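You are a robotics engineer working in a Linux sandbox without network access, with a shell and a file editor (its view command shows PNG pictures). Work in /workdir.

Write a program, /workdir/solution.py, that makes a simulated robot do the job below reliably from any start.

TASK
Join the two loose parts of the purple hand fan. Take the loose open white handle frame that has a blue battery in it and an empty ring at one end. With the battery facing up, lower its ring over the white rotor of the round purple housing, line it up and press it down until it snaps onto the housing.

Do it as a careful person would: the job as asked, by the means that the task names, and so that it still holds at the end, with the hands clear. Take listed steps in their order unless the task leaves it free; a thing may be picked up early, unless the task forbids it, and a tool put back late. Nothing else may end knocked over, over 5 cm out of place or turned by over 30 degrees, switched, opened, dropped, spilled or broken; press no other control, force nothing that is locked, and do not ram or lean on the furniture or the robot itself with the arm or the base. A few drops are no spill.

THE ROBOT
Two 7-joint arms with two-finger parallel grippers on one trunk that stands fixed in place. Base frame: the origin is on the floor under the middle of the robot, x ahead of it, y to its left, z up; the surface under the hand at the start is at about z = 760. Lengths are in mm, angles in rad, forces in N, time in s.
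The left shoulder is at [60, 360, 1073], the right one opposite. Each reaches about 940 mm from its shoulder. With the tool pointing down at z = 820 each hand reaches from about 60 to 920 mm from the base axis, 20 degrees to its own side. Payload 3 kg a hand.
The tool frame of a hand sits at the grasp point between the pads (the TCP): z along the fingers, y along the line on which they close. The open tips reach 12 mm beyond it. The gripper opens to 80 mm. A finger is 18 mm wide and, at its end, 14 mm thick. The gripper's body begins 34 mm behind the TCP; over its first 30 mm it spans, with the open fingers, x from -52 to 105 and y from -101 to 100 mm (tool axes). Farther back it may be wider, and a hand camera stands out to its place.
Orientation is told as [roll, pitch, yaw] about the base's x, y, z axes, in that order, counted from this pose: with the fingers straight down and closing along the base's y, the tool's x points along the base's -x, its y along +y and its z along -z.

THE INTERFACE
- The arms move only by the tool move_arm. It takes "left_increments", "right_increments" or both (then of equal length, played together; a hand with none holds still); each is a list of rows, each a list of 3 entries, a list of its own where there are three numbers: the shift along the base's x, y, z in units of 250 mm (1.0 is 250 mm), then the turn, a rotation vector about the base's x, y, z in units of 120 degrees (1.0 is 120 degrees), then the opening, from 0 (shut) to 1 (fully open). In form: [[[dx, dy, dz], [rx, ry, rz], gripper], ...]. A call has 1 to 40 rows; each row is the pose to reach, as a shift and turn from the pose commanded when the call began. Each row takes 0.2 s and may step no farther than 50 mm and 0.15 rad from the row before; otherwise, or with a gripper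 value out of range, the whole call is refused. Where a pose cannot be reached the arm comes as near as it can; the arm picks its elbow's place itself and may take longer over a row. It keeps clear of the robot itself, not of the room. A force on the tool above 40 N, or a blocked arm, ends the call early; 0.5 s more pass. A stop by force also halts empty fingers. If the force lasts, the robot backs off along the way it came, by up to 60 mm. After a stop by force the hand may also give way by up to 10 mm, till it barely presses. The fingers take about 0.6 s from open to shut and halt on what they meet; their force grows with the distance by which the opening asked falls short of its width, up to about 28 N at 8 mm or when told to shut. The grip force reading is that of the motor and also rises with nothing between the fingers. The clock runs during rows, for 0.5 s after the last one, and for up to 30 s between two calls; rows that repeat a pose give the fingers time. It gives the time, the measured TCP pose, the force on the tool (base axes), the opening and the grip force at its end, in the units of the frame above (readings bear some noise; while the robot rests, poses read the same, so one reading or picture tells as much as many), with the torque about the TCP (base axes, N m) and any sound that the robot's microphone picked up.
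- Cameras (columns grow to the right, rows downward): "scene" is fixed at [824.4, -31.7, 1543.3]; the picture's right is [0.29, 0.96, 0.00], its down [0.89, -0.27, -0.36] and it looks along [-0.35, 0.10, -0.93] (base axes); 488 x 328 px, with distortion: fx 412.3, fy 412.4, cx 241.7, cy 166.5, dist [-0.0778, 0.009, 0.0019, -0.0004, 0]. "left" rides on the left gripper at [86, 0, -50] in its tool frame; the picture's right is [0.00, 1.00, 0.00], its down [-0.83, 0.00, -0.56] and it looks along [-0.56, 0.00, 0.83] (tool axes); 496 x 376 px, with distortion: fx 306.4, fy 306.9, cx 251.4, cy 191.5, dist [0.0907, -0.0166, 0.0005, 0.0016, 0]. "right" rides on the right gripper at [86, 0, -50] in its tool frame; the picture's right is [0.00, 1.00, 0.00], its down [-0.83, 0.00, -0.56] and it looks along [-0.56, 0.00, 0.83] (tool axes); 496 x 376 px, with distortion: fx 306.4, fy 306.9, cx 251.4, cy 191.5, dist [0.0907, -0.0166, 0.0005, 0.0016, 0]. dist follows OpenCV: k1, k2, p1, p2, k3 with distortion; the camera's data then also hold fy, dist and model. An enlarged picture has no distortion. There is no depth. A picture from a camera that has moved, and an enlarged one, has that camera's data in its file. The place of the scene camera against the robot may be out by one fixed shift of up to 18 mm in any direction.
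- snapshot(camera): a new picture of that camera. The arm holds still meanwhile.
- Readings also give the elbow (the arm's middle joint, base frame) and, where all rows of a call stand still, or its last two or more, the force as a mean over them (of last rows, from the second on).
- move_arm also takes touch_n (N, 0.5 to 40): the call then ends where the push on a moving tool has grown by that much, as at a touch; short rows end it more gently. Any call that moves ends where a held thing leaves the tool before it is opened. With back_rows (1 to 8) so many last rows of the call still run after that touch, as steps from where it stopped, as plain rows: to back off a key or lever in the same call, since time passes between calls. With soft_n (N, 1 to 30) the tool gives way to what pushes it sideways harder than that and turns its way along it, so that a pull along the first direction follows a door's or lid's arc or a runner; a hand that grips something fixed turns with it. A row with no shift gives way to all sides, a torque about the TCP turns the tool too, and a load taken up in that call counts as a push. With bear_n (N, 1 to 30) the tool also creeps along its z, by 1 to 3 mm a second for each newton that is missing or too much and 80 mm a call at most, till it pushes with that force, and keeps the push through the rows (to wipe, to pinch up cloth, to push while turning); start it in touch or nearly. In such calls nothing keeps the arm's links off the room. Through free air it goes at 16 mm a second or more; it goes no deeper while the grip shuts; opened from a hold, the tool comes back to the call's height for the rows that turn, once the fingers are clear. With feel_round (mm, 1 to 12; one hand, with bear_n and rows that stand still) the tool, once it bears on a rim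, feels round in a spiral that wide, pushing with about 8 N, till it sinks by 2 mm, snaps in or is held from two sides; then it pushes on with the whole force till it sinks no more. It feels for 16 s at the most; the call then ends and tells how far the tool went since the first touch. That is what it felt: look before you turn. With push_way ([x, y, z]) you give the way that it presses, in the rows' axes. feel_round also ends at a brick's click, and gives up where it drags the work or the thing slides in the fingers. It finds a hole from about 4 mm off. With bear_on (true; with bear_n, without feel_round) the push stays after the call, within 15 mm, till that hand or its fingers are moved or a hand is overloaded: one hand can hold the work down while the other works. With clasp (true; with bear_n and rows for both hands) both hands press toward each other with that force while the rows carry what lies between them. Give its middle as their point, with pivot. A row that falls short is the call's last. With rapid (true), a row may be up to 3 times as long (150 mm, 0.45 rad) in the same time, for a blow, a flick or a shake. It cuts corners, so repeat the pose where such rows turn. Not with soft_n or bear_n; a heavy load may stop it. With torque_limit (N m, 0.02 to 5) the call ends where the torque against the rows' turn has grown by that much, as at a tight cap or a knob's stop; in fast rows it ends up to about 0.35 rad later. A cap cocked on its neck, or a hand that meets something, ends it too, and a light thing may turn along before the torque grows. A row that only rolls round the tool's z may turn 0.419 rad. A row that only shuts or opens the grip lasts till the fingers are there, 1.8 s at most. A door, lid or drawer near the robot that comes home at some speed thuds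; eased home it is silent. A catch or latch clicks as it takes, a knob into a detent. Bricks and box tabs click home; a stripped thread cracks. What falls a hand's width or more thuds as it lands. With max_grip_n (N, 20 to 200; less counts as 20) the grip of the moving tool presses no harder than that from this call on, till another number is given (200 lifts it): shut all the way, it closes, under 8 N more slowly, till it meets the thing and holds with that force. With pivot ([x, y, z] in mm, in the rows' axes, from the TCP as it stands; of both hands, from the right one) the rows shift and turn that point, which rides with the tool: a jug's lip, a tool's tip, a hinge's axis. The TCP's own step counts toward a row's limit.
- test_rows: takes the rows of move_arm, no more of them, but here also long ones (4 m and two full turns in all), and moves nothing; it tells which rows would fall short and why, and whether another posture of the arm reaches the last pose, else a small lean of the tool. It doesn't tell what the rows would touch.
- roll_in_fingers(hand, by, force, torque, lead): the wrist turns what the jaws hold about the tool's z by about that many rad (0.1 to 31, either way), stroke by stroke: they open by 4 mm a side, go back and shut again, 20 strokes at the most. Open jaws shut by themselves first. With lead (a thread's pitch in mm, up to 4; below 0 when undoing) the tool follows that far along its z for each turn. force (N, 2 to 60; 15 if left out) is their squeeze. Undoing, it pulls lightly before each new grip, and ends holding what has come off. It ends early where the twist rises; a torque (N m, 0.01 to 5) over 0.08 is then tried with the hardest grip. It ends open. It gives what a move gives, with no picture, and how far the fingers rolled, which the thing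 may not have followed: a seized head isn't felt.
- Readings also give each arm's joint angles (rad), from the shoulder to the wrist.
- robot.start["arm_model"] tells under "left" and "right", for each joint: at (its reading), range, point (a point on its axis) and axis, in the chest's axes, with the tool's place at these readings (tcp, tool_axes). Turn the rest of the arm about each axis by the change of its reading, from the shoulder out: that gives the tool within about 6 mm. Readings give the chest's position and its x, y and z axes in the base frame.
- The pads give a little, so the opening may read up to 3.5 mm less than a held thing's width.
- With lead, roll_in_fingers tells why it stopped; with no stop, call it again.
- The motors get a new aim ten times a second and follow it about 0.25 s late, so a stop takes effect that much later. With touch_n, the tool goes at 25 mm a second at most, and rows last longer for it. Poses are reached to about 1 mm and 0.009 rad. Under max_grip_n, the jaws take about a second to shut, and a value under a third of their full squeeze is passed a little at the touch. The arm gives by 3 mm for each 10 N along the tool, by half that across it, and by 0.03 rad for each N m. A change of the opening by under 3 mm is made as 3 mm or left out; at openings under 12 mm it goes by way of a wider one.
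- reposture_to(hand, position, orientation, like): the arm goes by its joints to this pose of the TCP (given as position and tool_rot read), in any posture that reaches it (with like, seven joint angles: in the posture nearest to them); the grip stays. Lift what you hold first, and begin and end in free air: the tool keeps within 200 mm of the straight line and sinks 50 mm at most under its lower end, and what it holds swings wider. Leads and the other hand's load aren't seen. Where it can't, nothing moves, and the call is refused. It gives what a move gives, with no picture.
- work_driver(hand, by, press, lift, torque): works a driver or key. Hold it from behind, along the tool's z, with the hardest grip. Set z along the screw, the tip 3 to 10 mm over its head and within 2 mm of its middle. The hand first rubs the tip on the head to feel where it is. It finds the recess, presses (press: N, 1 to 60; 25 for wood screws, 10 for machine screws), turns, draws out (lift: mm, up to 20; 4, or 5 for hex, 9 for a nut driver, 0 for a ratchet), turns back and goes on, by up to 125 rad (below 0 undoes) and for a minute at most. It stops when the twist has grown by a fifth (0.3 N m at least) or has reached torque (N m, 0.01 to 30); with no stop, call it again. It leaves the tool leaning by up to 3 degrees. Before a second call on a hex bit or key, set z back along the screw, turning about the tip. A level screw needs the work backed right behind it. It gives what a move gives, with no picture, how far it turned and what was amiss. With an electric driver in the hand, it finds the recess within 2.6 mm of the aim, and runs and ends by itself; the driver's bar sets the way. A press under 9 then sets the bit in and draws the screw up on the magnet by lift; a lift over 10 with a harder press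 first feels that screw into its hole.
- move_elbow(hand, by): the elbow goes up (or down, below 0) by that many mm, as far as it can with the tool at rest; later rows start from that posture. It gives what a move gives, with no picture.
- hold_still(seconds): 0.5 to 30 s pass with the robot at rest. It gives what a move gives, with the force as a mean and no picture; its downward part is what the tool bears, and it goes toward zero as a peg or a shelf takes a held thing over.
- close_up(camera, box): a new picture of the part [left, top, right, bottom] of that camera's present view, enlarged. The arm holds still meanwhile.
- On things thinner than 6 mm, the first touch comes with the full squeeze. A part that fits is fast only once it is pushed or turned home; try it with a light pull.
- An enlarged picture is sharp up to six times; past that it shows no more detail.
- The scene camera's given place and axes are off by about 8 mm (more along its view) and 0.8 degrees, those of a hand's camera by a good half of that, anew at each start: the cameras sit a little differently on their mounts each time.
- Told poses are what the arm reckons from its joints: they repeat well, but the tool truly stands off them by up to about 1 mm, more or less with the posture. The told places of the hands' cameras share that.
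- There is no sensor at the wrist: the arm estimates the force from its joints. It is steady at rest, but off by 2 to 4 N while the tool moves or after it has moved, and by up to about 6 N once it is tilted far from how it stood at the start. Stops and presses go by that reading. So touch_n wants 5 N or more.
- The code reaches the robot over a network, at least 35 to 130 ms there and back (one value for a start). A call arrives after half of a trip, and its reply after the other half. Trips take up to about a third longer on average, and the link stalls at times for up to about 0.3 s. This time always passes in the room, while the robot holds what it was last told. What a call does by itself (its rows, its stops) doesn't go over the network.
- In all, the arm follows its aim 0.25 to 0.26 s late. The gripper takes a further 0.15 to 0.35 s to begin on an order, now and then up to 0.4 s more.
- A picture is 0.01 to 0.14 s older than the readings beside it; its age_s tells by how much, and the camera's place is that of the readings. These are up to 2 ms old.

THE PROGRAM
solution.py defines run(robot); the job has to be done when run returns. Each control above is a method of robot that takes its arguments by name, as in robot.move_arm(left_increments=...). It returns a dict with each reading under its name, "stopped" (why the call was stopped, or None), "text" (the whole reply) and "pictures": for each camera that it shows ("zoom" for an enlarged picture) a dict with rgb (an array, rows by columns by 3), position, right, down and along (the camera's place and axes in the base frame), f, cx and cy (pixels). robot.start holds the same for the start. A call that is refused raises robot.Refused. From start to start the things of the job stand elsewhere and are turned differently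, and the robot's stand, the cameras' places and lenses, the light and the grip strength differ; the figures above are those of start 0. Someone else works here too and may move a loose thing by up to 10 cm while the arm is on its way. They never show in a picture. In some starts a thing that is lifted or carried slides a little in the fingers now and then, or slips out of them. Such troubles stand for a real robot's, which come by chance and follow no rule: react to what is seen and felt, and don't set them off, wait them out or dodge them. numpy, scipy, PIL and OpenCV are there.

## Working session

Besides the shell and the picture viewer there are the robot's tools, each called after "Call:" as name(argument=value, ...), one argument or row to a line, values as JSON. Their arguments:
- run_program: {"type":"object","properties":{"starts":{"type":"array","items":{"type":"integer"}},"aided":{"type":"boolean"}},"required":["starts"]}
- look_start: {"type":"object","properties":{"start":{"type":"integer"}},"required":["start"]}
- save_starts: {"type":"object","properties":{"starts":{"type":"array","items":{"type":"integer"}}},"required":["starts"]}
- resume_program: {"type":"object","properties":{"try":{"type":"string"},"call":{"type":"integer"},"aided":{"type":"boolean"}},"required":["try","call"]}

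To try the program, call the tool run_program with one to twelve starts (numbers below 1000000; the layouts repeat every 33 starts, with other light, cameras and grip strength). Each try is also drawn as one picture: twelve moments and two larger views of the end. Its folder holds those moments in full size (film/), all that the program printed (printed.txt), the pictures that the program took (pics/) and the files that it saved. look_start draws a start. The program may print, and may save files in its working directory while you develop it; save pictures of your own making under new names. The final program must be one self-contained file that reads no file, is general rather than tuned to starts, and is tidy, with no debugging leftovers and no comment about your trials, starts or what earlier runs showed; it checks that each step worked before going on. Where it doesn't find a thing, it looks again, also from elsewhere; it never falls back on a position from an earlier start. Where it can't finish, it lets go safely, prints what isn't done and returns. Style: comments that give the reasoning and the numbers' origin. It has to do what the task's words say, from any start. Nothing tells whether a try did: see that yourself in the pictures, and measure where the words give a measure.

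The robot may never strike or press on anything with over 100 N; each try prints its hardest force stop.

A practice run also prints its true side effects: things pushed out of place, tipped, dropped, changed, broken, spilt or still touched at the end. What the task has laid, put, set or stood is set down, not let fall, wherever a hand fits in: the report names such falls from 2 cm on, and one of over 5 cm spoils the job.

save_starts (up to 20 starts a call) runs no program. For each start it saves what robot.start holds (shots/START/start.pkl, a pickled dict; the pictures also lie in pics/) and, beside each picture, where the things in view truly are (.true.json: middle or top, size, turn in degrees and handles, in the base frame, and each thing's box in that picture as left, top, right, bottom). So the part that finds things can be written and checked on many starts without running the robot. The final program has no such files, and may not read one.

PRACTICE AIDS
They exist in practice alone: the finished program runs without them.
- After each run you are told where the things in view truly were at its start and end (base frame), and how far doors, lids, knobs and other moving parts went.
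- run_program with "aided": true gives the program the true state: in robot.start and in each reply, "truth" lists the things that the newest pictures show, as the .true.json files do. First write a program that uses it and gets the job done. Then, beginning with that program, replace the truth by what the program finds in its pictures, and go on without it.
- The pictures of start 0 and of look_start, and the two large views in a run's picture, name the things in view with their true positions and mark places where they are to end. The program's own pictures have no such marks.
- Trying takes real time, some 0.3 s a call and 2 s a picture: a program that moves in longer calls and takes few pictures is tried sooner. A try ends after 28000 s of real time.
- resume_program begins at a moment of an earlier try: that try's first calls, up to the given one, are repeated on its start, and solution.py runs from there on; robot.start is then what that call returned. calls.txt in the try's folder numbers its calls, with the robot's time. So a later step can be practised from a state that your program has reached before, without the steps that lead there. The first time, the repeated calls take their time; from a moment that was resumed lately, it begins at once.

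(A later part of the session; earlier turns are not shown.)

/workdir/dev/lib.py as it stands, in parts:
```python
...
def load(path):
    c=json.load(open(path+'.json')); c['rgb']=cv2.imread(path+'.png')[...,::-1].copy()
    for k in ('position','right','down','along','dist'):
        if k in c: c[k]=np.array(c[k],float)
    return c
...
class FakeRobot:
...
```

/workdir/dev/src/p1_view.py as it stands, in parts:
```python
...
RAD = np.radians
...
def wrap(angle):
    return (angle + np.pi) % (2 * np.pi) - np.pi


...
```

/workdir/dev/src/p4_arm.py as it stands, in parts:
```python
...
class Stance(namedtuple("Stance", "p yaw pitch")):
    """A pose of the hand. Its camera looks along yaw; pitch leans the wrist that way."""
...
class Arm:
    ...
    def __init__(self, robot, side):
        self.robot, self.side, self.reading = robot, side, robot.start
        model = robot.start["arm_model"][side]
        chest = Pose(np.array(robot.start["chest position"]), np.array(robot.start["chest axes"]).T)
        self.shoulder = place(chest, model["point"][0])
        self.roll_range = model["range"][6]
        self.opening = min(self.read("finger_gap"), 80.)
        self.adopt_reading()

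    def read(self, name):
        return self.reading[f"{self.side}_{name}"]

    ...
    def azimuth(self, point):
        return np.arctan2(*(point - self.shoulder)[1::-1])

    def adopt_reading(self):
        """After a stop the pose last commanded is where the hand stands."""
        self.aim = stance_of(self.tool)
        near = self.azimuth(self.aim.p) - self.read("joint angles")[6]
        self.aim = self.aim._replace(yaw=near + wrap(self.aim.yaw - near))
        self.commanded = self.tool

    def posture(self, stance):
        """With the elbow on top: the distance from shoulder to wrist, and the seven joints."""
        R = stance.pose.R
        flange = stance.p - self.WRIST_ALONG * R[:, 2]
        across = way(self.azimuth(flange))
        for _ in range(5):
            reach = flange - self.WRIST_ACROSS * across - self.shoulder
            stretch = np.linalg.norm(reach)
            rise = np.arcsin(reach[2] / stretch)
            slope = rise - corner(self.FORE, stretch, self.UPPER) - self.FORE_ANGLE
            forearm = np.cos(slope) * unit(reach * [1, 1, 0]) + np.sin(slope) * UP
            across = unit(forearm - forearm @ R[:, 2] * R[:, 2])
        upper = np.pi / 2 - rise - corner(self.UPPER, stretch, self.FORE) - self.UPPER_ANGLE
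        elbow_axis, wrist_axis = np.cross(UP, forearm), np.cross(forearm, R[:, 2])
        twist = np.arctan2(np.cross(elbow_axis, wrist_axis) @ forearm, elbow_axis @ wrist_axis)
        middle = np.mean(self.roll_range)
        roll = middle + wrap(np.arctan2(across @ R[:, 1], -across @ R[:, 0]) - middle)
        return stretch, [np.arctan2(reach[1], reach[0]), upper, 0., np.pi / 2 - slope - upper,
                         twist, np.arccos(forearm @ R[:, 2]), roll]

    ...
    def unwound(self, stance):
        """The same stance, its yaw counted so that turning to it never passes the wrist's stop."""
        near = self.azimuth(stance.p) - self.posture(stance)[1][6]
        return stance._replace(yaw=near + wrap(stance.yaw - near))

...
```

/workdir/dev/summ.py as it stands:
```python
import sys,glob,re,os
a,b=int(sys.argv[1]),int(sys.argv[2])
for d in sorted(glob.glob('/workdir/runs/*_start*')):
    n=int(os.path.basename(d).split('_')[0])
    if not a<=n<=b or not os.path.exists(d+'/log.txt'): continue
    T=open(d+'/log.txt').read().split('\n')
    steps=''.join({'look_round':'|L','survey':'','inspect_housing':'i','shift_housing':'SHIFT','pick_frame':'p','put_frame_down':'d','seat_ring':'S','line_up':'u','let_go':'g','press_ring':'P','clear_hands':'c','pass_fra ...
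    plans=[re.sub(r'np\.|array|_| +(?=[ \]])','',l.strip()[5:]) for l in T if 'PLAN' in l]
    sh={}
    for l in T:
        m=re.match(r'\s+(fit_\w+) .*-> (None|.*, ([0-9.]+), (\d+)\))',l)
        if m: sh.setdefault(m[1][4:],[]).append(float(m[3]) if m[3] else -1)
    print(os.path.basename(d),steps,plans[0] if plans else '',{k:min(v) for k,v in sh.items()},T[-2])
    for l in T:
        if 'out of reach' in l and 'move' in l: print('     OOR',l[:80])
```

Call:
run_program(
  starts=[0,1,2,3,4,5,6,7],
  aided=true,
)

```text
start 0: the program ran to its end; ended at 40 s after 21 calls; force stops 0; side effects: none; picture: runs/021_start0/film.png
truly, at the start (base frame, mm): motor housing middle [682.0, -66.0, 773.0], turned 59.0 degrees; square hanging loop middle [593.0, -262.0, 761.0], turned 159.0 degrees; fan rotor middle [682.0, -66.0, 793.0], turned to 0.0 degrees (shut 0.0, open 360.0); cooling plate middle [682.0, -111.0, 762.0], turned -7.0 degrees; screw tray middle [709.0, -396.0, 773.0], turned -131.0 degrees; motor lead middle [721.0, -80.0, 775.0]; screw tray middle [634.0, -443.0, 773.0], turned -129.0 degrees; round hanging loop middle [800.0, -147.0, 769.0], turned -115.0 degrees; motor plug middle [743.0, -74.0, 763.0], turned 47.0 degrees; fan button middle [755.0, -44.0, 768.0], slid to -0.0 (shut 0.0, open 1.0); handle frame middle [879.0, -185.0, 781.0], turned -115.0 degrees; rear shell middle [879.0, -185.0, 793.0], turned -115.0 degrees; handle frame middle [757.0, -22.0, 771.0], turned -135.0 degrees; battery cell middle [733.0, 3.0, 772.0], turned -135.0 degrees; fan rotor middle [924.0, -206.0, 796.0], turned to -0.0 degrees (shut 0.0, open 360.0); hand fan middle [927.0, -207.0, 776.0], turned -115.0 degrees
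truly, at the end (base frame, mm): motor housing middle [682.0, -66.0, 773.0], turned 59.0 degrees; fan rotor middle [682.0, -66.0, 793.0], turned to 0.0 degrees (shut 0.0, open 360.0); motor lead middle [721.0, -80.0, 775.0]; battery cell middle [733.0, 3.0, 772.0], turned -135.0 degrees; cooling plate lead middle [681.0, -98.0, 765.0]; fan button middle [755.0, -44.0, 768.0], slid to -0.0 (shut 0.0, open 1.0); handle frame middle [757.0, -22.0, 771.0], turned -135.0 degrees; motor plug middle [743.0, -74.0, 763.0], turned 47.0 degrees; cooling plate middle [682.0, -111.0, 762.0], turned -7.0 degrees; round hanging loop middle [800.0, -147.0, 769.0], turned -115.0 degrees; driver bit middle [504.0, -595.0, 778.0], turned to 0.0 degrees (shut 0.0, open 360.0); small screw middle [521.0, -524.0, 761.0], turned -149.0 degrees; small screw middle [521.0, -517.0, 761.0], turned 141.0 degrees; small screw middle [526.0, -507.0, 761.0], turned -124.0 degrees; screw tray middle [634.0, -443.0, 773.0], turned -129.0 degrees; handle frame middle [879.0, -185.0, 781.0], turned -115.0 degrees
truly, parts that move: fan rotor turns from 0 (shut) to 360 (open) degrees: 0 at the start, 0 to 0 on the way, 0 at the end; fan button slides from 0 (shut) to 1 (open) mm: -0 at the start, -0 to -0 on the way, -0 at the end; fan rotor turns from 0 (shut) to 360 (open) degrees: -0 at the start, -0 to -0 on the way, -0 at the end; fan rotor turns from 0 (shut) to 360 (open) degrees: 0 at the start, 0 to 0 on the way, 0 at the end; long carton flap turns from 0 (shut) to 180 (open) degrees: 215.6 at the start, 215.6 to 215.6 on the way, 215.6 at the end; driver bit turns from 0 (shut) to 360 (open) degrees: 0 at the start, 0 to 0 on the way, 0 at the end
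Looking again: the left arm stopped on its way: out of reach.
Looking again: the left arm stopped on its way: out of reach.
Looking again: the left arm stopped on its way: out of reach.
Looking again: the left arm stopped on its way: out of reach.
Looking again: the left arm stopped on its way: out of reach.
Looking again: the left arm stopped on its way: out of reach.
Looking again: the left arm stopped on its way: out of reach.

start 1: the program ran to its end; ended at 98 s after 47 calls; force stops 0; side effects: none; picture: runs/021_start1/film.png
truly, at the start (base frame, mm): motor housing middle [829.0, -251.0, 773.0], turned 176.0 degrees; small screw middle [514.0, -414.0, 761.0], turned 16.0 degrees; small screw middle [521.0, -438.0, 761.0], turned 36.0 degrees; small screw middle [529.0, -442.0, 761.0], turned -109.0 degrees; small screw middle [525.0, -444.0, 761.0], turned -123.0 degrees; small screw middle [536.0, -452.0, 761.0], turned 28.0 degrees; small screw middle [530.0, -451.0, 761.0], turned 71.0 degrees; small screw middle [552.0, -456.0, 761.0], turned -94.0 degrees; small screw middle [544.0, -457.0, 761.0], turned -67.0 degrees; small screw middle [523.0, -453.0, 761.0], turned 50.0 degrees; small screw middle [537.0, -458.0, 761.0], turned 142.0 degrees; small screw middle [518.0, -451.0, 761.0], turned -118.0 degrees; small screw middle [527.0, -458.0, 761.0], turned -23.0 degrees; small screw middle [505.0, -445.0, 761.0], turned -159.0 degrees; small screw middle [538.0, -464.0, 761.0], turned -6.0 degrees; small screw middle [554.0, -468.0, 761.0], turned 91.0 degrees
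truly, at the end (base frame, mm): motor housing middle [824.0, -265.0, 773.0], turned -164.0 degrees; battery cell middle [768.0, 38.0, 772.0], turned -135.0 degrees; handle frame middle [793.0, 14.0, 771.0], turned -135.0 degrees; fan button middle [790.0, -9.0, 768.0], slid to -0.0 (shut 0.0, open 1.0); handle screw middle [849.0, -119.0, 782.0], turned -115.0 degrees; round hanging loop middle [835.0, -112.0, 769.0], turned -115.0 degrees; driver bit middle [539.0, -559.0, 778.0], turned to 0.0 degrees (shut 0.0, open 360.0); handle frame middle [914.0, -150.0, 781.0], turned -115.0 degrees; driver lever middle [448.0, -515.0, 802.0], turned to -0.0 degrees (shut 0.0, open 7.0); rear shell middle [914.0, -150.0, 793.0], turned -115.0 degrees; small screw middle [556.0, -489.0, 761.0], turned -149.0 degrees; small screw middle [556.0, -482.0, 761.0], turned 141.0 degrees; small screw middle [561.0, -472.0, 761.0], turned -124.0 degrees; motor plug middle [805.0, -200.0, 764.0], turned 141.0 degrees; small screw middle [554.0, -468.0, 761.0], turned 91.0 degrees; small screw middle [545.0, -469.0, 761.0], turned 81.0 degrees
truly, parts that move: fan rotor turns from 0 (shut) to 360 (open) degrees: 0 at the start, 0 to 0 on the way, 0 at the end; fan rotor turns from 0 (shut) to 360 (open) degrees: -0 at the start, -0 to -0 on the way, -0 at the end; fan button slides from 0 (shut) to 1 (open) mm: -0 at the start, -0 to -0 on the way, -0 at the end; long carton flap turns from 0 (shut) to 180 (open) degrees: 215.6 at the start, 215.6 to 215.6 on the way, 215.6 at the end; fan rotor turns from 0 (shut) to 360 (open) degrees: 0.1 at the start, 0.1 to 0.1 on the way, 0.1 at the end; fan rotor turns from 0 (shut) to 360 (open) degrees: 0.1 at the start, 0.1 to 0.1 on the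 way, 0.1 at the end; driver bit turns from 0 (shut) to 360 (open) degrees: 0 at the start, 0 to 0 on the way, 0 at the end; fan rotor turns from 0 (shut) to 360 (open) degrees: 0.1 at the start, -0 to 0.1 on the way, -0 at the end
Looking again: the left arm stopped on its way: out of reach.
Looking again: the left arm stopped on its way: out of reach.
Looking again: the left arm stopped on its way: out of reach.
Looking again: the left arm stopped on its way: out of reach.
Looking again: the left arm stopped on its way: out of reach.
Looking again: the left arm stopped on its way: out of reach.
Looking again: the left arm stopped on its way: out of reach.

start 2: the program ran to its end; ended at 76 s after 41 calls; force stops 0; side effects: none; picture: runs/021_start2/film.png
truly, at the start (base frame, mm): motor housing middle [595.0, -324.0, 773.0], turned 68.0 degrees; driver lever middle [448.0, -514.0, 802.0], turned to -0.0 degrees (shut 0.0, open 7.0); fan rotor middle [595.0, -324.0, 793.0], turned to 0.0 degrees (shut 0.0, open 360.0); electric screwdriver middle [440.0, -510.0, 778.0], turned -116.0 degrees; cooling plate middle [602.0, -370.0, 762.0], turned 2.0 degrees; battery cell middle [768.0, 38.0, 772.0], turned -135.0 degrees; driver bit middle [539.0, -559.0, 778.0], turned to 0.0 degrees (shut 0.0, open 360.0); motor lead middle [635.0, -332.0, 775.0]; handle frame middle [793.0, 14.0, 771.0], turned -135.0 degrees; screw tray middle [670.0, -408.0, 773.0], turned -129.0 degrees; motor plug middle [656.0, -322.0, 763.0], turned 56.0 degrees; square hanging loop middle [629.0, -226.0, 761.0], turned 159.0 degrees; screw tray middle [745.0, -360.0, 773.0], turned -131.0 degrees; hand fan middle [338.0, -649.0, 776.0], turned -131.0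 degrees; round hanging loop middle [835.0, -112.0, 769.0], turned -115.0 degrees; air speed tester middle [492.0, -786.0, 778.0], turned -135.0 degrees
truly, at the end (base frame, mm): motor housing middle [575.0, -339.0, 773.0], turned 118.0 degrees; battery cell middle [768.0, 38.0, 772.0], turned -135.0 degrees; handle frame middle [793.0, 14.0, 771.0], turned -135.0 degrees; fan button middle [790.0, -8.0, 768.0], slid to -0.0 (shut 0.0, open 1.0); handle screw middle [849.0, -118.0, 782.0], turned -115.0 degrees; round hanging loop middle [835.0, -112.0, 769.0], turned -115.0 degrees; driver bit middle [539.0, -559.0, 778.0], turned to 0.0 degrees (shut 0.0, open 360.0); driver lever middle [448.0, -514.0, 802.0], turned to -0.0 degrees (shut 0.0, open 7.0); small screw middle [556.0, -489.0, 761.0], turned -149.0 degrees; small screw middle [556.0, -482.0, 761.0], turned 141.0 degrees; small screw middle [562.0, -472.0, 761.0], turned -124.0 degrees; small screw middle [554.0, -468.0, 761.0], turned 91.0 degrees; small screw middle [545.0, -469.0, 761.0], turned 81.0 degrees; small screw middle [532.0, -471.0, 761.0], turned -166.0 degrees; small screw middle [538.0, -464.0, 761.0], turned -6.0 degrees; small screw middle [552.0, -456.0, 761.0], turned -94.0 degrees
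truly, parts that move: driver lever turns from 0 (shut) to 7 (open) degrees: -0 at the start, -0 to -0 on the way, -0 at the end; fan rotor turns from 0 (shut) to 360 (open) degrees: 0 at the start, 0 to 0 on the way, -0 at the end; driver bit turns from 0 (shut) to 360 (open) degrees: 0 at the start, 0 to 0 on the way, 0 at the end; long carton flap turns from 0 (shut) to 180 (open) degrees: 215.6 at the start, 215.6 to 215.6 on the way, 215.6 at the end; direction slide slides from 0 (shut) to 6 (open) mm: 0 at the start, 0 to 0 on the way, 0 at the end; fan rotor turns from 0 (shut) to 360 (open) degrees: -0 at the start, -0 to -0 on the way, -0 at the end; fan rotor turns from 0 (shut) to 360 (open) degrees: 0 at the start, 0 to 0 on the way, 0 at the end; fan button slides from 0 (shut) to 1 (open) mm: -0 at the start, -0 to -0 on the way, -0 at the end
Looking again: the left arm stopped on its way: out of reach.
Looking again: the left arm stopped on its way: out of reach.
Looking again: the left arm stopped on its way: out of reach.
Looking again: the left arm stopped on its way: out of reach.
Looking again: the left arm stopped on its way: out of reach.
Looking again: the left arm stopped on its way: out of reach.
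Looking again: the left arm stopped on its way: out of reach.

start 3: the program ran to its end; ended at 150 s after 80 calls; force stops 0; side effects: none; picture: runs/021_start3/film.png
truly, at the start (base frame, mm): motor housing middle [780.0, -91.0, 773.0], turned 135.0 degrees; square hanging loop middle [664.0, -262.0, 761.0], turned 159.0 degrees; small screw middle [550.0, -450.0, 761.0], turned 16.0 degrees; small screw middle [557.0, -473.0, 761.0], turned 36.0 degrees; small screw middle [541.0, -480.0, 761.0], turned -159.0 degrees; small screw middle [565.0, -477.0, 761.0], turned -109.0 degrees; small screw middle [560.0, -479.0, 761.0], turned -123.0 degrees; small screw middle [553.0, -486.0, 761.0], turned -118.0 degrees; small screw middle [566.0, -487.0, 761.0], turned 71.0 degrees; small screw middle [559.0, -488.0, 761.0], turned 50.0 degrees; small screw middle [571.0, -487.0, 761.0], turned 28.0 degrees; small screw middle [540.0, -494.0, 761.0], turned 36.0 degrees; small screw middle [562.0, -494.0, 761.0], turned -23.0 degrees; small screw middle [573.0, -494.0, 761.0], turned 142.0 degrees; small screw middle [553.0, -497.0, 761.0], turned 115.0 degrees; small screw middle [579.0, -493.0, 761.0], turned -67.0 degrees
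truly, at the end (base frame, mm): motor housing middle [780.0, -91.0, 773.0], turned 135.0 degrees; fan rotor middle [780.0, -91.0, 793.0], turned to 0.0 degrees (shut 0.0, open 360.0); motor lead middle [803.0, -57.0, 775.0]; cooling plate lead middle [811.0, -100.0, 765.0]; cooling plate middle [824.0, -103.0, 762.0], turned 69.0 degrees; fan button middle [826.0, -44.0, 768.0], slid to -0.0 (shut 0.0, open 1.0); motor plug middle [802.0, -34.0, 763.0], turned 123.0 degrees; handle frame middle [828.0, -22.0, 771.0], turned -135.0 degrees; battery cell middle [803.0, 3.0, 772.0], turned -135.0 degrees; round hanging loop middle [871.0, -147.0, 769.0], turned -115.0 degrees; handle frame middle [950.0, -185.0, 781.0], turned -115.0 degrees; square hanging loop middle [664.0, -262.0, 761.0], turned 159.0 degrees; rear shell middle [950.0, -185.0, 793.0], turned -115.0 degrees; cooling plate middle [984.0, -170.0, 762.0], turned -153.0 degrees; fan rotor middle [995.0, -206.0, 796.0], turned to -0.0 degrees (shut 0.0, open 360.0); hand fan middle [997.0, -207.0, 776.0], turned -115.0 degrees
truly, parts that move: fan rotor turns from 0 (shut) to 360 (open) degrees: 0 at the start, 0 to 0 on the way, 0 at the end; fan rotor turns from 0 (shut) to 360 (open) degrees: -0 at the start, -0 to -0 on the way, -0 at the end; fan button slides from 0 (shut) to 1 (open) mm: -0 at the start, -0 to -0 on the way, -0 at the end; fan rotor turns from 0 (shut) to 360 (open) degrees: 0 at the start, 0 to 0 on the way, 0 at the end
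Looking again: no hand can look there.
Looking again: no hand can look there.
Looking again: no hand can look there.
Looking again: no hand can look there.
Looking again: no hand can look there.
Looking again: no hand can look there.
Looking again: no hand can look there.

start 4: the program ran to its end; ended at 87 s after 44 calls; force stops 0; side effects: none; picture: runs/021_start4/film.png
truly, at the start (base frame, mm): motor housing middle [735.0, -70.0, 773.0], turned -91.0 degrees; square hanging loop middle [629.0, -226.0, 761.0], turned 159.0 degrees; small screw middle [515.0, -414.0, 761.0], turned 16.0 degrees; screw tray middle [670.0, -408.0, 773.0], turned -129.0 degrees; small screw middle [521.0, -438.0, 761.0], turned 36.0 degrees; small screw middle [529.0, -442.0, 761.0], turned -109.0 degrees; small screw middle [525.0, -444.0, 761.0], turned -123.0 degrees; small screw middle [536.0, -452.0, 761.0], turned 28.0 degrees; small screw middle [530.0, -451.0, 761.0], turned 71.0 degrees; small screw middle [505.0, -445.0, 761.0], turned -159.0 degrees; small screw middle [523.0, -453.0, 761.0], turned 50.0 degrees; small screw middle [552.0, -456.0, 761.0], turned -94.0 degrees; small screw middle [518.0, -451.0, 761.0], turned -118.0 degrees; small screw middle [544.0, -457.0, 761.0], turned -67.0 degrees; small screw middle [537.0, -458.0, 761.0], turned 142.0 degrees; small screw middle [527.0, -458.0, 761.0], turned -23.0 degrees
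truly, at the end (base frame, mm): motor housing middle [742.0, -63.0, 773.0], turned -71.0 degrees; battery cell middle [768.0, 38.0, 772.0], turned -135.0 degrees; handle frame middle [793.0, 14.0, 771.0], turned -135.0 degrees; fan button middle [790.0, -8.0, 768.0], slid to -0.0 (shut 0.0, open 1.0); fan rotor middle [742.0, -63.0, 793.0], turned to -0.0 degrees (shut 0.0, open 360.0); cooling plate lead middle [720.0, -40.0, 766.0]; cooling plate middle [714.0, -31.0, 762.0], turned -153.0 degrees; motor lead middle [702.0, -79.0, 775.0]; handle screw middle [849.0, -118.0, 782.0], turned -115.0 degrees; round hanging loop middle [835.0, -112.0, 769.0], turned -115.0 degrees; motor plug middle [684.0, -94.0, 763.0], turned -111.0 degrees; handle frame middle [914.0, -149.0, 781.0], turned -115.0 degrees; rear shell middle [914.0, -149.0, 793.0], turned -115.0 degrees; driver bit middle [539.0, -559.0, 778.0], turned to 0.0 degrees (shut 0.0, open 360.0); cooling plate middle [949.0, -134.0, 762.0], turned -153.0 degrees; small screw middle [556.0, -489.0, 761.0], turned -149.0 degrees
truly, parts that move: fan rotor turns from 0 (shut) to 360 (open) degrees: 0 at the start, 0 to 0 on the way, -0 at the end; fan button slides from 0 (shut) to 1 (open) mm: -0 at the start, -0 to -0 on the way, -0 at the end; fan rotor turns from 0 (shut) to 360 (open) degrees: -0 at the start, -0 to -0 on the way, -0 at the end; fan rotor turns from 0 (shut) to 360 (open) degrees: 0 at the start, 0 to 0 on the way, -0 at the end; fan rotor turns from 0 (shut) to 360 (open) degrees: -0 at the start, -0 to -0 on the way, -0 at the end; long carton flap turns from 0 (shut) to 180 (open) degrees: 215.6 at the start, 215.6 to 215.6 on the way, 215.6 at the end; outer carton flap turns from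 0 (shut) to 180 (open) degrees: 213.6 at the start, 213.6 to 213.6 on the way, 213.6 at the end; driver bit turns from 0 (shut) to 360 (open) degrees: 0 at the start, 0 to 0 on the way, 0 at the end
Looking again: the left arm stopped on its way: out of reach.
Looking again: the left arm stopped on its way: out of reach.
Looking again: the left arm stopped on its way: out of reach.
Looking again: the left arm stopped on its way: out of reach.
Looking again: the left arm stopped on its way: out of reach.
Looking again: the left arm stopped on its way: out of reach.
Looking again: the left arm stopped on its way: out of reach.

start 5: the program ran to its end; ended at 26 s after 18 calls; force stops 0; side effects: none; picture: runs/021_start5/film.png
truly, at the start (base frame, mm): motor housing middle [690.0, -170.0, 773.0], turned 32.0 degrees; square hanging loop middle [664.0, -262.0, 761.0], turned 159.0 degrees; small screw middle [550.0, -450.0, 761.0], turned 16.0 degrees; fan rotor middle [690.0, -170.0, 793.0], turned to 0.0 degrees (shut 0.0, open 360.0); cooling plate middle [669.0, -210.0, 762.0], turned -34.0 degrees; small screw middle [557.0, -473.0, 761.0], turned 36.0 degrees; small screw middle [565.0, -477.0, 761.0], turned -109.0 degrees; small screw middle [560.0, -479.0, 761.0], turned -123.0 degrees; small screw middle [541.0, -480.0, 761.0], turned -159.0 degrees; small screw middle [566.0, -487.0, 761.0], turned 71.0 degrees; small screw middle [571.0, -487.0, 761.0], turned 28.0 degrees; motor lead middle [718.0, -200.0, 775.0]; screw tray middle [705.0, -443.0, 773.0], turned -129.0 degrees; small screw middle [559.0, -488.0, 761.0], turned 50.0 degrees; small screw middle [553.0, -486.0, 761.0], turned -118.0 degrees; small screw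 middle [588.0, -492.0, 761.0], turned -94.0 degrees
truly, at the end (base frame, mm): motor housing middle [690.0, -170.0, 773.0], turned 32.0 degrees; battery cell middle [803.0, 3.0, 772.0], turned -135.0 degrees; handle frame middle [828.0, -22.0, 771.0], turned -135.0 degrees; fan rotor middle [690.0, -170.0, 793.0], turned to 0.0 degrees (shut 0.0, open 360.0); motor lead middle [718.0, -200.0, 775.0]; round hanging loop middle [871.0, -147.0, 769.0], turned -115.0 degrees; cooling plate lead middle [674.0, -198.0, 765.0]; motor plug middle [740.0, -204.0, 763.0], turned 20.0 degrees; cooling plate middle [669.0, -210.0, 762.0], turned -34.0 degrees; rear shell middle [769.0, 587.0, 663.0], turned 135.0 degrees; handle frame middle [950.0, -185.0, 781.0], turned -115.0 degrees; rear shell middle [950.0, -185.0, 793.0], turned -115.0 degrees; square hanging loop middle [664.0, -262.0, 761.0], turned 159.0 degrees; fan rotor middle [995.0, -206.0, 796.0], turned to -0.0 degrees (shut 0.0, open 360.0); cooling plate middle [984.0, -170.0, 762.0], turned -153.0 degrees; rear shell middle [843.0, 516.0, 663.0], turned 135.0 degrees
truly, parts that move: fan rotor turns from 0 (shut) to 360 (open) degrees: 0 at the start, 0 to 0 on the way, 0 at the end; fan rotor turns from 0 (shut) to 360 (open) degrees: 0 at the start, 0 to 0 on the way, 0 at the end; fan button slides from 0 (shut) to 1 (open) mm: -0 at the start, -0 to -0 on the way, -0 at the end; fan rotor turns from 0 (shut) to 360 (open) degrees: -0 at the start, -0 to -0 on the way, -0 at the end
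Not done: the frame cannot be brought into reach of the hand that has to set it.

start 6: the program ran to its end; ended at 268 s after 169 calls; force stops 0; side effects: frame tipped; picture: runs/021_start6/film.png
truly, at the start (base frame, mm): motor housing middle [723.0, -104.0, 773.0], turned 73.0 degrees; square hanging loop middle [593.0, -262.0, 761.0], turned 159.0 degrees; battery cell middle [733.0, 3.0, 772.0], turned -135.0 degrees; handle frame middle [757.0, -22.0, 771.0], turned -135.0 degrees; fan rotor middle [723.0, -104.0, 793.0], turned to 0.0 degrees (shut 0.0, open 360.0); fan button middle [755.0, -44.0, 768.0], slid to -0.0 (shut 0.0, open 1.0); cooling plate middle [734.0, -148.0, 762.0], turned 7.0 degrees; screw tray middle [634.0, -443.0, 773.0], turned -129.0 degrees; screw tray middle [709.0, -396.0, 773.0], turned -131.0 degrees; motor lead middle [764.0, -108.0, 775.0]; round hanging loop middle [800.0, -147.0, 769.0], turned -115.0 degrees; motor plug middle [784.0, -96.0, 763.0], turned 61.0 degrees; long carton flap middle [664.0, 336.0, 648.0], turned to 215.6 degrees (shut 0.0, open 180.0); outer carton flap middle [672.0, 333.0, 622.0], turned to 213.6 degrees (shut 0.0, open 180.0)
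truly, at the end (base frame, mm): motor housing middle [714.0, -109.0, 773.0], turned 93.0 degrees; driver bit middle [504.0, -595.0, 778.0], turned to 0.0 degrees (shut 0.0, open 360.0); small screw middle [521.0, -524.0, 761.0], turned -149.0 degrees; small screw middle [521.0, -517.0, 761.0], turned 141.0 degrees; small screw middle [526.0, -507.0, 761.0], turned -124.0 degrees; screw tray middle [634.0, -443.0, 773.0], turned -129.0 degrees; electric screwdriver middle [405.0, -546.0, 778.0], turned -116.0 degrees; screw tray middle [709.0, -396.0, 773.0], turned -131.0 degrees; air speed tester middle [457.0, -821.0, 778.0], turned -135.0 degrees; square hanging loop middle [593.0, -262.0, 761.0], turned 159.0 degrees; rear shell middle [698.0, 587.0, 663.0], turned 135.0 degrees
truly, parts that move: fan rotor turns from 0 (shut) to 360 (open) degrees: 0 at the start, 0 to 0.1 on the way, -0 at the end; fan button slides from 0 (shut) to 1 (open) mm: -0 at the start, -0 to -0 on the way, -0 at the end; long carton flap turns from 0 (shut) to 180 (open) degrees: 215.6 at the start, 215.6 to 215.6 on the way, 215.6 at the end; outer carton flap turns from 0 (shut) to 180 (open) degrees: 213.6 at the start, 213.6 to 213.6 on the way, 213.6 at the end; fan rotor turns from 0 (shut) to 360 (open) degrees: 0 at the start, 0 to 0 on the way, 0 at the end; fan rotor turns from 0 (shut) to 360 (open) degrees: -0 at the start, -0 to -0 on the way, -0 at the end; fan rotor turns from 0 (shut) to 360 (open) degrees: 0 at the start, 0 to 0.1 on the way, 0.1 at the end; fan rotor turns from 0 (shut) to 360 (open) degrees: 0.1 at the start, 0.1 to 0.1 on the way, 0.1 at the end
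Looking again: the right arm stopped on its way: stopped in row 6 (right hand): the held thing left the tool; the commanded pose is now the measured one.
Looking again: the parts do not come to lie as planned.
Not done: the frame was not found lying with its battery up.

start 7: the program ran to its end; ended at 62 s after 31 calls; force stops 0; side effects: none; picture: runs/021_start7/film.png
truly, at the start (base frame, mm): motor housing middle [572.0, -194.0, 773.0], turned -41.0 degrees; fan rotor middle [572.0, -194.0, 793.0], turned to -0.0 degrees (shut 0.0, open 360.0); motor lead middle [551.0, -230.0, 775.0]; motor plug middle [554.0, -253.0, 763.0], turned -53.0 degrees; square hanging loop middle [629.0, -226.0, 761.0], turned 159.0 degrees; cooling plate lead middle [540.0, -189.0, 766.0]; screw tray middle [670.0, -408.0, 773.0], turned -129.0 degrees; small screw middle [515.0, -414.0, 761.0], turned 16.0 degrees; cooling plate middle [527.0, -186.0, 762.0], turned -107.0 degrees; small screw middle [521.0, -438.0, 761.0], turned 36.0 degrees; small screw middle [529.0, -442.0, 761.0], turned -109.0 degrees; small screw middle [525.0, -444.0, 761.0], turned -123.0 degrees; small screw middle [536.0, -452.0, 761.0], turned 28.0 degrees; small screw middle [530.0, -451.0, 761.0], turned 71.0 degrees; small screw middle [552.0, -456.0, 761.0], turned -94.0 degrees; small screw middle [544.0, -457.0, 761.0], turned -67.0 degrees
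truly, at the end (base frame, mm): motor housing middle [572.0, -194.0, 773.0], turned -41.0 degrees; battery cell middle [768.0, 38.0, 772.0], turned -135.0 degrees; handle frame middle [793.0, 14.0, 771.0], turned -135.0 degrees; fan button middle [790.0, -8.0, 768.0], slid to -0.0 (shut 0.0, open 1.0); handle screw middle [849.0, -118.0, 782.0], turned -115.0 degrees; round hanging loop middle [835.0, -112.0, 769.0], turned -115.0 degrees; driver bit middle [539.0, -559.0, 778.0], turned to 0.0 degrees (shut 0.0, open 360.0); driver lever middle [448.0, -514.0, 802.0], turned to -0.0 degrees (shut 0.0, open 7.0); handle frame middle [914.0, -149.0, 781.0], turned -115.0 degrees; rear shell middle [914.0, -149.0, 793.0], turned -115.0 degrees; small screw middle [556.0, -489.0, 761.0], turned -149.0 degrees; small screw middle [556.0, -482.0, 761.0], turned 141.0 degrees; small screw middle [562.0, -472.0, 761.0], turned -124.0 degrees; small screw middle [554.0, -468.0, 761.0], turned 91.0 degrees; small screw middle [545.0, -469.0, 761.0], turned 81.0 degrees; small screw middle [532.0, -471.0, 761.0], turned -166.0 degrees
truly, parts that move: fan rotor turns from 0 (shut) to 360 (open) degrees: -0 at the start, -0 to -0 on the way, -0 at the end; fan button slides from 0 (shut) to 1 (open) mm: -0 at the start, -0 to -0 on the way, -0 at the end; driver lever turns from 0 (shut) to 7 (open) degrees: -0 at the start, -0 to -0 on the way, -0 at the end; direction slide slides from 0 (shut) to 6 (open) mm: 0 at the start, 0 to 0 on the way, 0 at the end; long carton flap turns from 0 (shut) to 180 (open) degrees: 215.6 at the start, 215.6 to 215.6 on the way, 215.6 at the end; driver bit turns from 0 (shut) to 360 (open) degrees: 0 at the start, 0 to 0 on the way,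 0 at the end; fan rotor turns from 0 (shut) to 360 (open) degrees: -0 at the start, -0 to -0 on the way, -0 at the end; fan rotor turns from 0 (shut) to 360 (open) degrees: -0 at the start, -0 to -0 on the way, -0 at the end
Looking again: the left arm stopped on its way: out of reach.
Looking again: the left arm stopped on its way: out of reach.
Looking again: the left arm stopped on its way: out of reach.
Looking again: the left arm stopped on its way: out of reach.
Looking again: the left arm stopped on its way: out of reach.
Looking again: the left arm stopped on its way: out of reach.
Looking again: the left arm stopped on its way: out of reach.
```

```bash
cd /workdir; cat > dev/lg.sh <<'E'
#!/bin/bash
# lg.sh RUNDIR  -> compact log
sed 's/array//g; s/np\.//g; s/  */ /g; s/motor\[[^ ]* [^ ]* [^ ]*//; s/ F \[[^]]*\]//; s/ err \[[^]]*\]//; s/; the commanded pose is now the measured one//' /workdir/runs/$1/log.txt
E
chmod +x dev/lg.sh; python dev/summ.py 21 21 | grep -v OOR | cut -c1-250; for s in 0 1 7; do dev/lg.sh 021_start$s | grep -B3 -A1 -m1 'out of reach' | cut -c1-330; echo; done;  grep -m1 -B1 -A1 'out of reach' runs/021_start0/calls.txt | cut -c1-300
```

```text
021_start0 |LiSHIFTic|Lc|Lc|Lc|Lc|Lc|Lc (7.7, 'right', 0, True, ('left', ([-9.57, -1.75, 0.]), 20, 0)) room 72 {'housing': 0.97} end t 39.5 cpu 7
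021_start1 |LiSHIFTiRELAYpc|Lc|Lc|Lc|Lc|Lc|Lc (21.0, 'right', 0, False, ('right', ([ -5.59, -13.73, 0.]), 20, 0)) room 72 {'housing': 0.93} end t 97.5 cpu 10
021_start2 |LiSHIFTiRELAYpc|Lc|Lc|Lc|Lc|Lc|Lc (22.4, 'right', 0, False, ('right', ([-19.54, -13.35, 0.]), 50, 0)) room 72 {'housing': 0.9} end t 76.0 cpu 11
021_start3 |LiRELAYpc|LiRELAYpc|LiRELAYpc|LiRELAYpc|LiRELAYpc|LiRELAYpc|LiRELAYpc (17.1, 'right', -13, False, None) room 0 {'housing': 0.92} end t 149.5 cpu 47
021_start4 |LiSHIFTipc|Lc|Lc|Lc|Lc|Lc|Lc (10.7, 'left', 14, True, ('right', ([7.13, 6.61, 0.]), 20, 0)) room 12 {'housing': 0.89} end t 86.5 cpu 8
021_start5 |LiRELAY (12.0, 'right', 0, False, None) room 0 {'housing': 0.96} end t 25.6 cpu 12
021_start6 |LiSHIFTipc|LiSHIFTiSHIFTiSHIFTiSHIFTiSHIFTic|Li (7.7, 'right', 0, True, ('right', ([-8.88, -3.96, 0.]), 20, 0)) room 72 {'housing': 0.84, 'frame': 0.68} end t 267.8 cpu 20
021_start7 |LiRELAYpc|Lc|Lc|Lc|Lc|Lc|Lc (13.5, 'right', 0, False, None) room 0 {'housing': 0.98} end t 62.0 cpu 9
 move r 16 [ 576.9 -548.1 1029.47] [-20. 0.] gap 79.9 q3 -0.178 q7 -0.009 
 move l 18 [693.35 -23.89 860.84] [75. 34.14] gap 79.9 q3 0.117 q7 1.297  handl[757.0, -22.0, 771.0]/-135.0/0
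 fit_housing guess [682.19 -65.54 759.47 0. 0. -30.65] -> (([685.21, -65.96, 766.09, -0. , 0.01, -30.87]), 1.0, 196)
 move l 17 [674.81 -61.28 871.88] [150. 10.] gap 79.9 q3 -1.45 q7 2.07 out of reach  handl[757.0, -22.0, 771.0]/-135.0/0
['left hand out of reach, approached as far as the arm can: row 11 (row 11: joint 7 at its end (1 is at the shoulder); short by 3.0 mm and 0.087 rad)']

 move l 9 [759.84 -4.42 887.97] [-165. 34.14] gap 80.2 q3 0.066 q7 -1.733  handl[793.0, 14.0, 771.0]/-135.0/0
 move l 20 [769. 10. 880.32] [-33.3 0. ] gap 80.2 q3 0.049 q7 -0.101  handl[793.0, 14.0, 771.0]/-135.0/0
 move l 20 [778.75 25.34 872.17] [106.82 12.09] gap 80.2 q3 -0.211 q7 2.066  handl[793.0, 14.0, 771.0]/-135.0/0
 move l 6 [780.64 28.32 852.02] [134. 19.] gap 80.2 q3 -1.299 q7 2.075 out of reach  handl[793.0, 14.0, 771.0]/-135.0/0
['left hand out of reach, approached as far as the arm can: row 4 (row 4: joint 7 at its end (1 is at the shoulder); short by 1.0 mm and 0.122 rad)']

 move l 9 [758.6 -5.65 884.64] [-165. 34.14] gap 80.0 q3 0.08 q7 -1.71  handl[793.0, 14.0, 771.0]/-135.0/0
 move l 20 [767.77 8.77 877.17] [-33.3 0. ] gap 80.0 q3 0.065 q7 -0.096  handl[793.0, 14.0, 771.0]/-135.0/0
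 move l 20 [777.52 24.11 869.22] [106.82 12.09] gap 80.0 q3 -0.201 q7 2.077  handl[793.0, 14.0, 771.0]/-135.0/0
 move l 6 [779.41 27.09 848.68] [134. 19.] gap 80.0 q3 -1.265 q7 2.073 out of reach  handl[793.0, 14.0, 771.0]/-135.0/0
['left hand out of reach, approached as far as the arm can: row 4 (row 4: joint 7 at its end (1 is at the shoulder); short by 1.0 mm and 0.122 rad)']
```

```bash
cd /workdir; python - <<'E'
import pickle,numpy as np
s=pickle.load(open('shots/0/start.pkl','rb'))
for k in ('left','right'):
    m=s['arm_model'][k]; print(k,m['range']); print(np.round(m['axis'],2).tolist(), np.round(m['tool_axes'],2).tolist())
E
dev/lg.sh 021_start6 | grep -A12 -m1 '^pick_frame' | cut -c1-250; dev/lg.sh 021_start0 | grep -A8 -m1 '^clear_hands' | cut -c1-250; ls runs/021_start6/pics | tr '\n' ' ' | sed 's/[0-9a-z_]*.json //g' | cut -c1-500
```

```text
left [[-2.86234, 2.86234], [-1.72788, 1.72788], [-2.86234, 2.86234], [0.10472, 3.03687], [-2.86234, 2.86234], [-0.57596, 3.12414], [-3.64774, 2.07694]]
[[0.0, 0.0, -1.0], [0.3, 0.95, 0.0], [0.14, -0.04, -0.99], [0.38, 0.92, 0.01], [-0.79, 0.32, 0.53], [0.37, 0.93, -0.0], [0.0, -0.0, 1.0]] [[-1.0, -0.0, 0.0], [-0.0, 1.0, 0.0], [-0.0, 0.0, -1.0]]
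right [[-2.86234, 2.86234], [-1.72788, 1.72788], [-2.86234, 2.86234], [0.10472, 3.03687], [-2.86234, 2.86234], [-0.57596, 3.12414], [-3.64774, 2.07694]]
[[0.0, 0.0, 1.0], [-0.13, 0.99, 0.0], [0.03, 0.0, 1.0], [-0.21, 0.98, 0.0], [0.81, 0.17, -0.56], [-0.21, 0.98, 0.0], [-0.0, -0.0, -1.0]] [[-1.0, -0.0, 0.0], [-0.0, 1.0, -0.0], [-0.0, -0.0, -1.0]]
pick_frame t 45.5 cpu 6
 move r 20 [755.1 -19.72 851.89] [134. 12.] gap 79.9 q3 0.419 q7 -1.545  handl[757.0, -22.0, 771.0]/-135.0/0
 move r 1 [755.1 -19.72 851.89] [134. 12.] gap 79.9 q3 0.419 q7 -1.545  handl[757.0, -22.0, 771.0]/-135.0/0
 fit_frame guess [794. -60. 761.89 0. 0. 134. ] -> (([794.21, -58.52, 761.97, 0. , -0.02, 134.59]), 0.68, 312)
 learn [794.19 -58.48 761.58 0. 0. 134.59] L [0. 0. 0. 0. 0. 0.] R [ 4.51 -0.06 4.52 -0.02 0.12 0. ] table 761.58
 move r 3 [754.87 -18.6 806.58] [134.59 0. ] gap 45.9 q3 0.501 q7 -1.688  handl[757.0, -22.0, 771.0]/-135.0/0
 move r 6 [754.87 -18.6 776.58] [134.59 0. ] gap 45.9 q3 0.483 q7 -1.689  handl[757.0, -22.0, 771.0]/-135.0/0
 move r 5 [754.87 -18.6 776.58] [134.59 0. ] gap 33.3 q3 0.483 q7 -1.689  handl[757.0, -21.0, 771.0]/-135.0/0
carry t 57.2 cpu 7
 move r 20 [769.45 -99.7 836.58] [9.95 0. ] gap 0.0 q3 0.485 q7 -1.356 stopped in row 6 (right hand): the held thing left the tool  handl[758.0, -32.0, 782.0]/-44.0/89
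clear_hands t 59.0 cpu 7
 move r 2 [757.8 -32.1 836.3] [114.19 0.11] gap 0.0 q3 0.485 q7 -1.358  handl[758.0, -32.0, 782.0]/-44.0/89
 move r 4 [757.8 -32.1 871.58] [114.19 0.11] gap 0.0 q3 0.497 q7 -1.363  handl[758.0, -32.0, 782.0]/-44.0/89
clear_hands t 33.1 cpu 6
look_round t 33.1 cpu 6
survey t 33.1 cpu 6
 move l 20 [630.38 252.91 994.47] [-113.05 0. ] gap 79.9 q3 -1.676 q7 2.072 out of reach  handl[757.0, -22.0, 771.0]/-135.0/0
['left hand out of reach, approached as far as the arm can: row 2 (row 2: joint 7 at its end (1 is at the shoulder); short by 11.0 mm and 0.0 rad)']
clear_hands t 34.2 cpu 6
look_round t 34.2 cpu 6
survey t 34.2 cpu 6
 move l 20 [627.35 268.98 996.42] [-105.66 0. ] gap 79.9 q3 -1.719 q7 2.073 out of reach  handl[757.0, -22.0, 771.0]/-135.0/0
000_left.png 000_right.png 000_scene.png 004_right.png 006_right.png 008_right.png 010_zoom.png 014_zoom.png 017_right.png 027_zoom.png 030_zoom.png 034_right.png 044_right.png 046_right.png 048_right.png 050_zoom.png 054_zoom.png 058_right.png 069_zoom.png 071_zoom.png 074_right.png 084_zoom.png 086_zoom.png 088_right.png 098_zoom.png 101_zoom.png 103_right.png 112_zoom.png 115_zoom.png 117_right.png 126_zoom.png 129_zoom.png 131_right.png 133_right.png 135_right.png 137_zoom.png 140_zoom.png 1
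```

View /workdir/runs/021_start6/film.png

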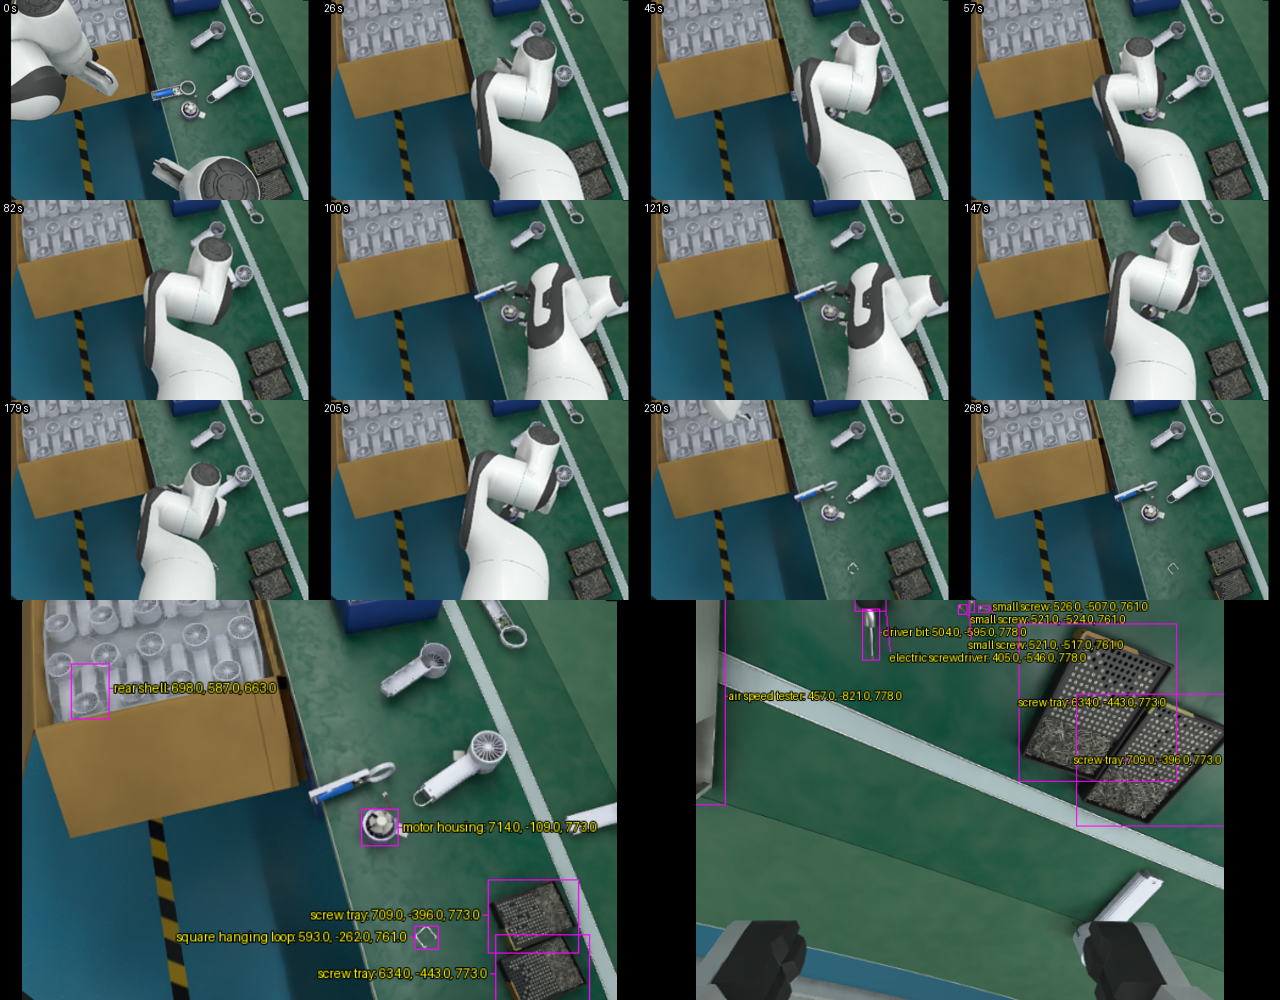

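```bash
cd /workdir
dev/lg.sh 021_start6 | grep -E 'PLAN|learn' | cut -c1-150; python - <<'E'
s=open('dev/src/p4_arm.py').read()
s=s.replace('''        self.roll_range = model["range"][6]
''','''        self.roll_range = model["range"][6]
        # One arm is the other's mirror image: its joints 1, 3, 5 and 7 count the other way round.
        self.sense = np.sign(model["axis"][0][2])
''')
s=s.replace('''near = self.azimuth(self.aim.p) - self.read("joint angles")[6]''','''near = self.azimuth(self.aim.p) - self.sense * self.read("joint angles")[6]''')
s=s.replace('''near = self.azimuth(stance.p) - self.posture(stance)[1][6]''','''near = self.azimuth(stance.p) - self.sense * self.posture(stance)[1][6]''')
s=s.replace('''        roll = middle + wrap(np.arctan2(across @ R[:, 1], -across @ R[:, 0]) - middle)
        return stretch, [np.arctan2(reach[1], reach[0]), upper, 0., np.pi / 2 - slope - upper,
                         twist, np.arccos(forearm @ R[:, 2]), roll]''','''        roll = middle + wrap(self.sense * np.arctan2(across @ R[:, 1], -across @ R[:, 0]) - middle)
        return stretch, [self.sense * np.arctan2(reach[1], reach[0]), upper, 0., np.pi / 2 - slope - upper,
                         self.sense * twist, np.arccos(forearm @ R[:, 2]), roll]''')
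open('dev/src/p4_arm.py','w').write(s)
E
cat > dev/t1.py <<'E'
exec(open('dev/lib.py').read())
r=FakeRobot(0)
for s in ('left','right'):
    a=Arm(r,s); print(np.array(a.posture(a.aim)[1]),a.read('joint angles'))
a=Arm(r,'left')
for st in (Stance(np.array([693.35,-23.89,860.84]),RAD(75),RAD(34.14)),Stance(np.array([759.84,-4.42,887.97]),RAD(-165),RAD(34.14))): print(np.array(a.posture(st)[1]))
E
python dev/t1.py; grep -o 'left_joint angles[^]]*]' runs/021_start0/calls.txt | head -3; head -c 600 runs/021_start0/calls.txt
```

```text
 learn [ 723.6 -104.99 761.89 0. 0. -16.96] L [0. 0. 0. 0. 0. 0.] R [ 4.56 0.11 3.87 -0. 0.12 0. ] table 761.89
 PLAN (7.7, 'right', 0, True_, ('right', ([-8.88, -3.96, 0. ]), 20, 0)) room 72
 learn [ 714.91 -108.73 761.56 0. 0. 3.39] L [0. 0. 0. 0. 0. 0.] R [4.52 0.02 4.46 0. 0.12 0. ] table 761.56
 PLAN (0.0, 'right', 0, True_, None) room 0
 learn [794.19 -58.48 761.58 0. 0. 134.59] L [0. 0. 0. 0. 0. 0.] R [ 4.51 -0.06 4.52 -0.02 0.12 0. ] table 761.58
 learn [ 715.77 -107.64 761.38 0. 0. 3.33] L [0. 0. 0. 0. 0. 0.] R [ 4.5 -0.07 4.68 -0.03 0.12 0. ] table 761.38
 PLAN (7.7, 'right', 0, True_, ('right', ([-1.05, -1.31, 0.5 ]), 0, 0)) room 12
 learn [ 713.31 -110.29 761.44 0. 0. 3.23] L [0. 0. 0. 0. 0. 0.] R [ 4.5 -0.05 4.68 -0.03 0.12 0. ] table 761.44
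 PLAN (7.7, 'right', 0, True_, ('right', ([1.41, 1.35, 0.45]), 0, 0)) room 12
 learn [ 714.42 -109.38 761.48 0. 0. 3.21] L [0. 0. 0. 0. 0. 0.] R [ 4.5 -0.02 4.67 -0.03 0.12 0. ] table 761.48
 PLAN (7.7, 'right', 0, True_, ('right', ([0.29, 0.43, 0.41]), 0, 0)) room 12
 learn [ 714.4 -109.22 761.5 0. 0. 3.02] L [0. 0. 0. 0. 0. 0.] R [ 4.5 0.01 4.65 -0.03 0.12 0. ] table 761.5
 PLAN (7.7, 'right', 0, True_, ('right', ([0.31, 0.28, 0.39]), 0, 0)) room 12
 learn [ 714.38 -109.53 761.48 0. 0. 2.96] L [0. 0. 0. 0. 0. 0.] R [ 4.5 -0.02 4.7 -0.02 0.12 0. ] table 761.48
 PLAN (7.7, 'right', 0, True_, ('right', ([0.34, 0.58, 0.41]), 0, 0)) room 12
 learn [ 714.61 -109.77 761.46 0. 0. 2.86] L [0. 0. 0. 0. 0. 0.] R [ 4.5 -0.03 4.71 -0.02 0.12 -0. ] table 761.46
 learn [ 714.5 -109.72 761.45 0. 0. 2.86] L [0. 0. 0. 0. 0. 0.] R [ 4.5 -0.04 4.73 -0.02 0.12 -0. ] table 761.45
[ 0.4  -0.15  0.    2.27 -0.    1.02  0.4 ] [0.302, -0.148, 0.091, 2.272, 0.016, 1.018, 0.384]
[0.21 0.03 0.   2.13 0.   0.98 0.21] [0.129, 0.031, 0.082, 2.133, -0.003, 0.977, 0.213]
[0.44 0.83 0.   1.43 0.76 0.93 1.26]
[ 0.52  0.81  0.    1.44 -0.8   0.58 -1.75]
1 3.7 s move_arm
2 7.5 s move_arm
3 7.5 s snapshot
4 8.9 s move_arm
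5 8.9 s snapshot
6 10.2 s move_arm
7 10.3 s snapshot
8 12.8 s move_arm
9 12.8 s close_up
10 17.4 s move_arm
11 17.5 s close_up
12 24.8 s move_arm
13 29.0 s move_arm
14 29.0 s close_up
15 33.1 s move_arm
16 34.2 s move_arm
17 36.0 s move_arm
18 36.9 s move_arm
19 37.8 s move_arm
20 38.7 s move_arm
21 39.5 s move_arm
```

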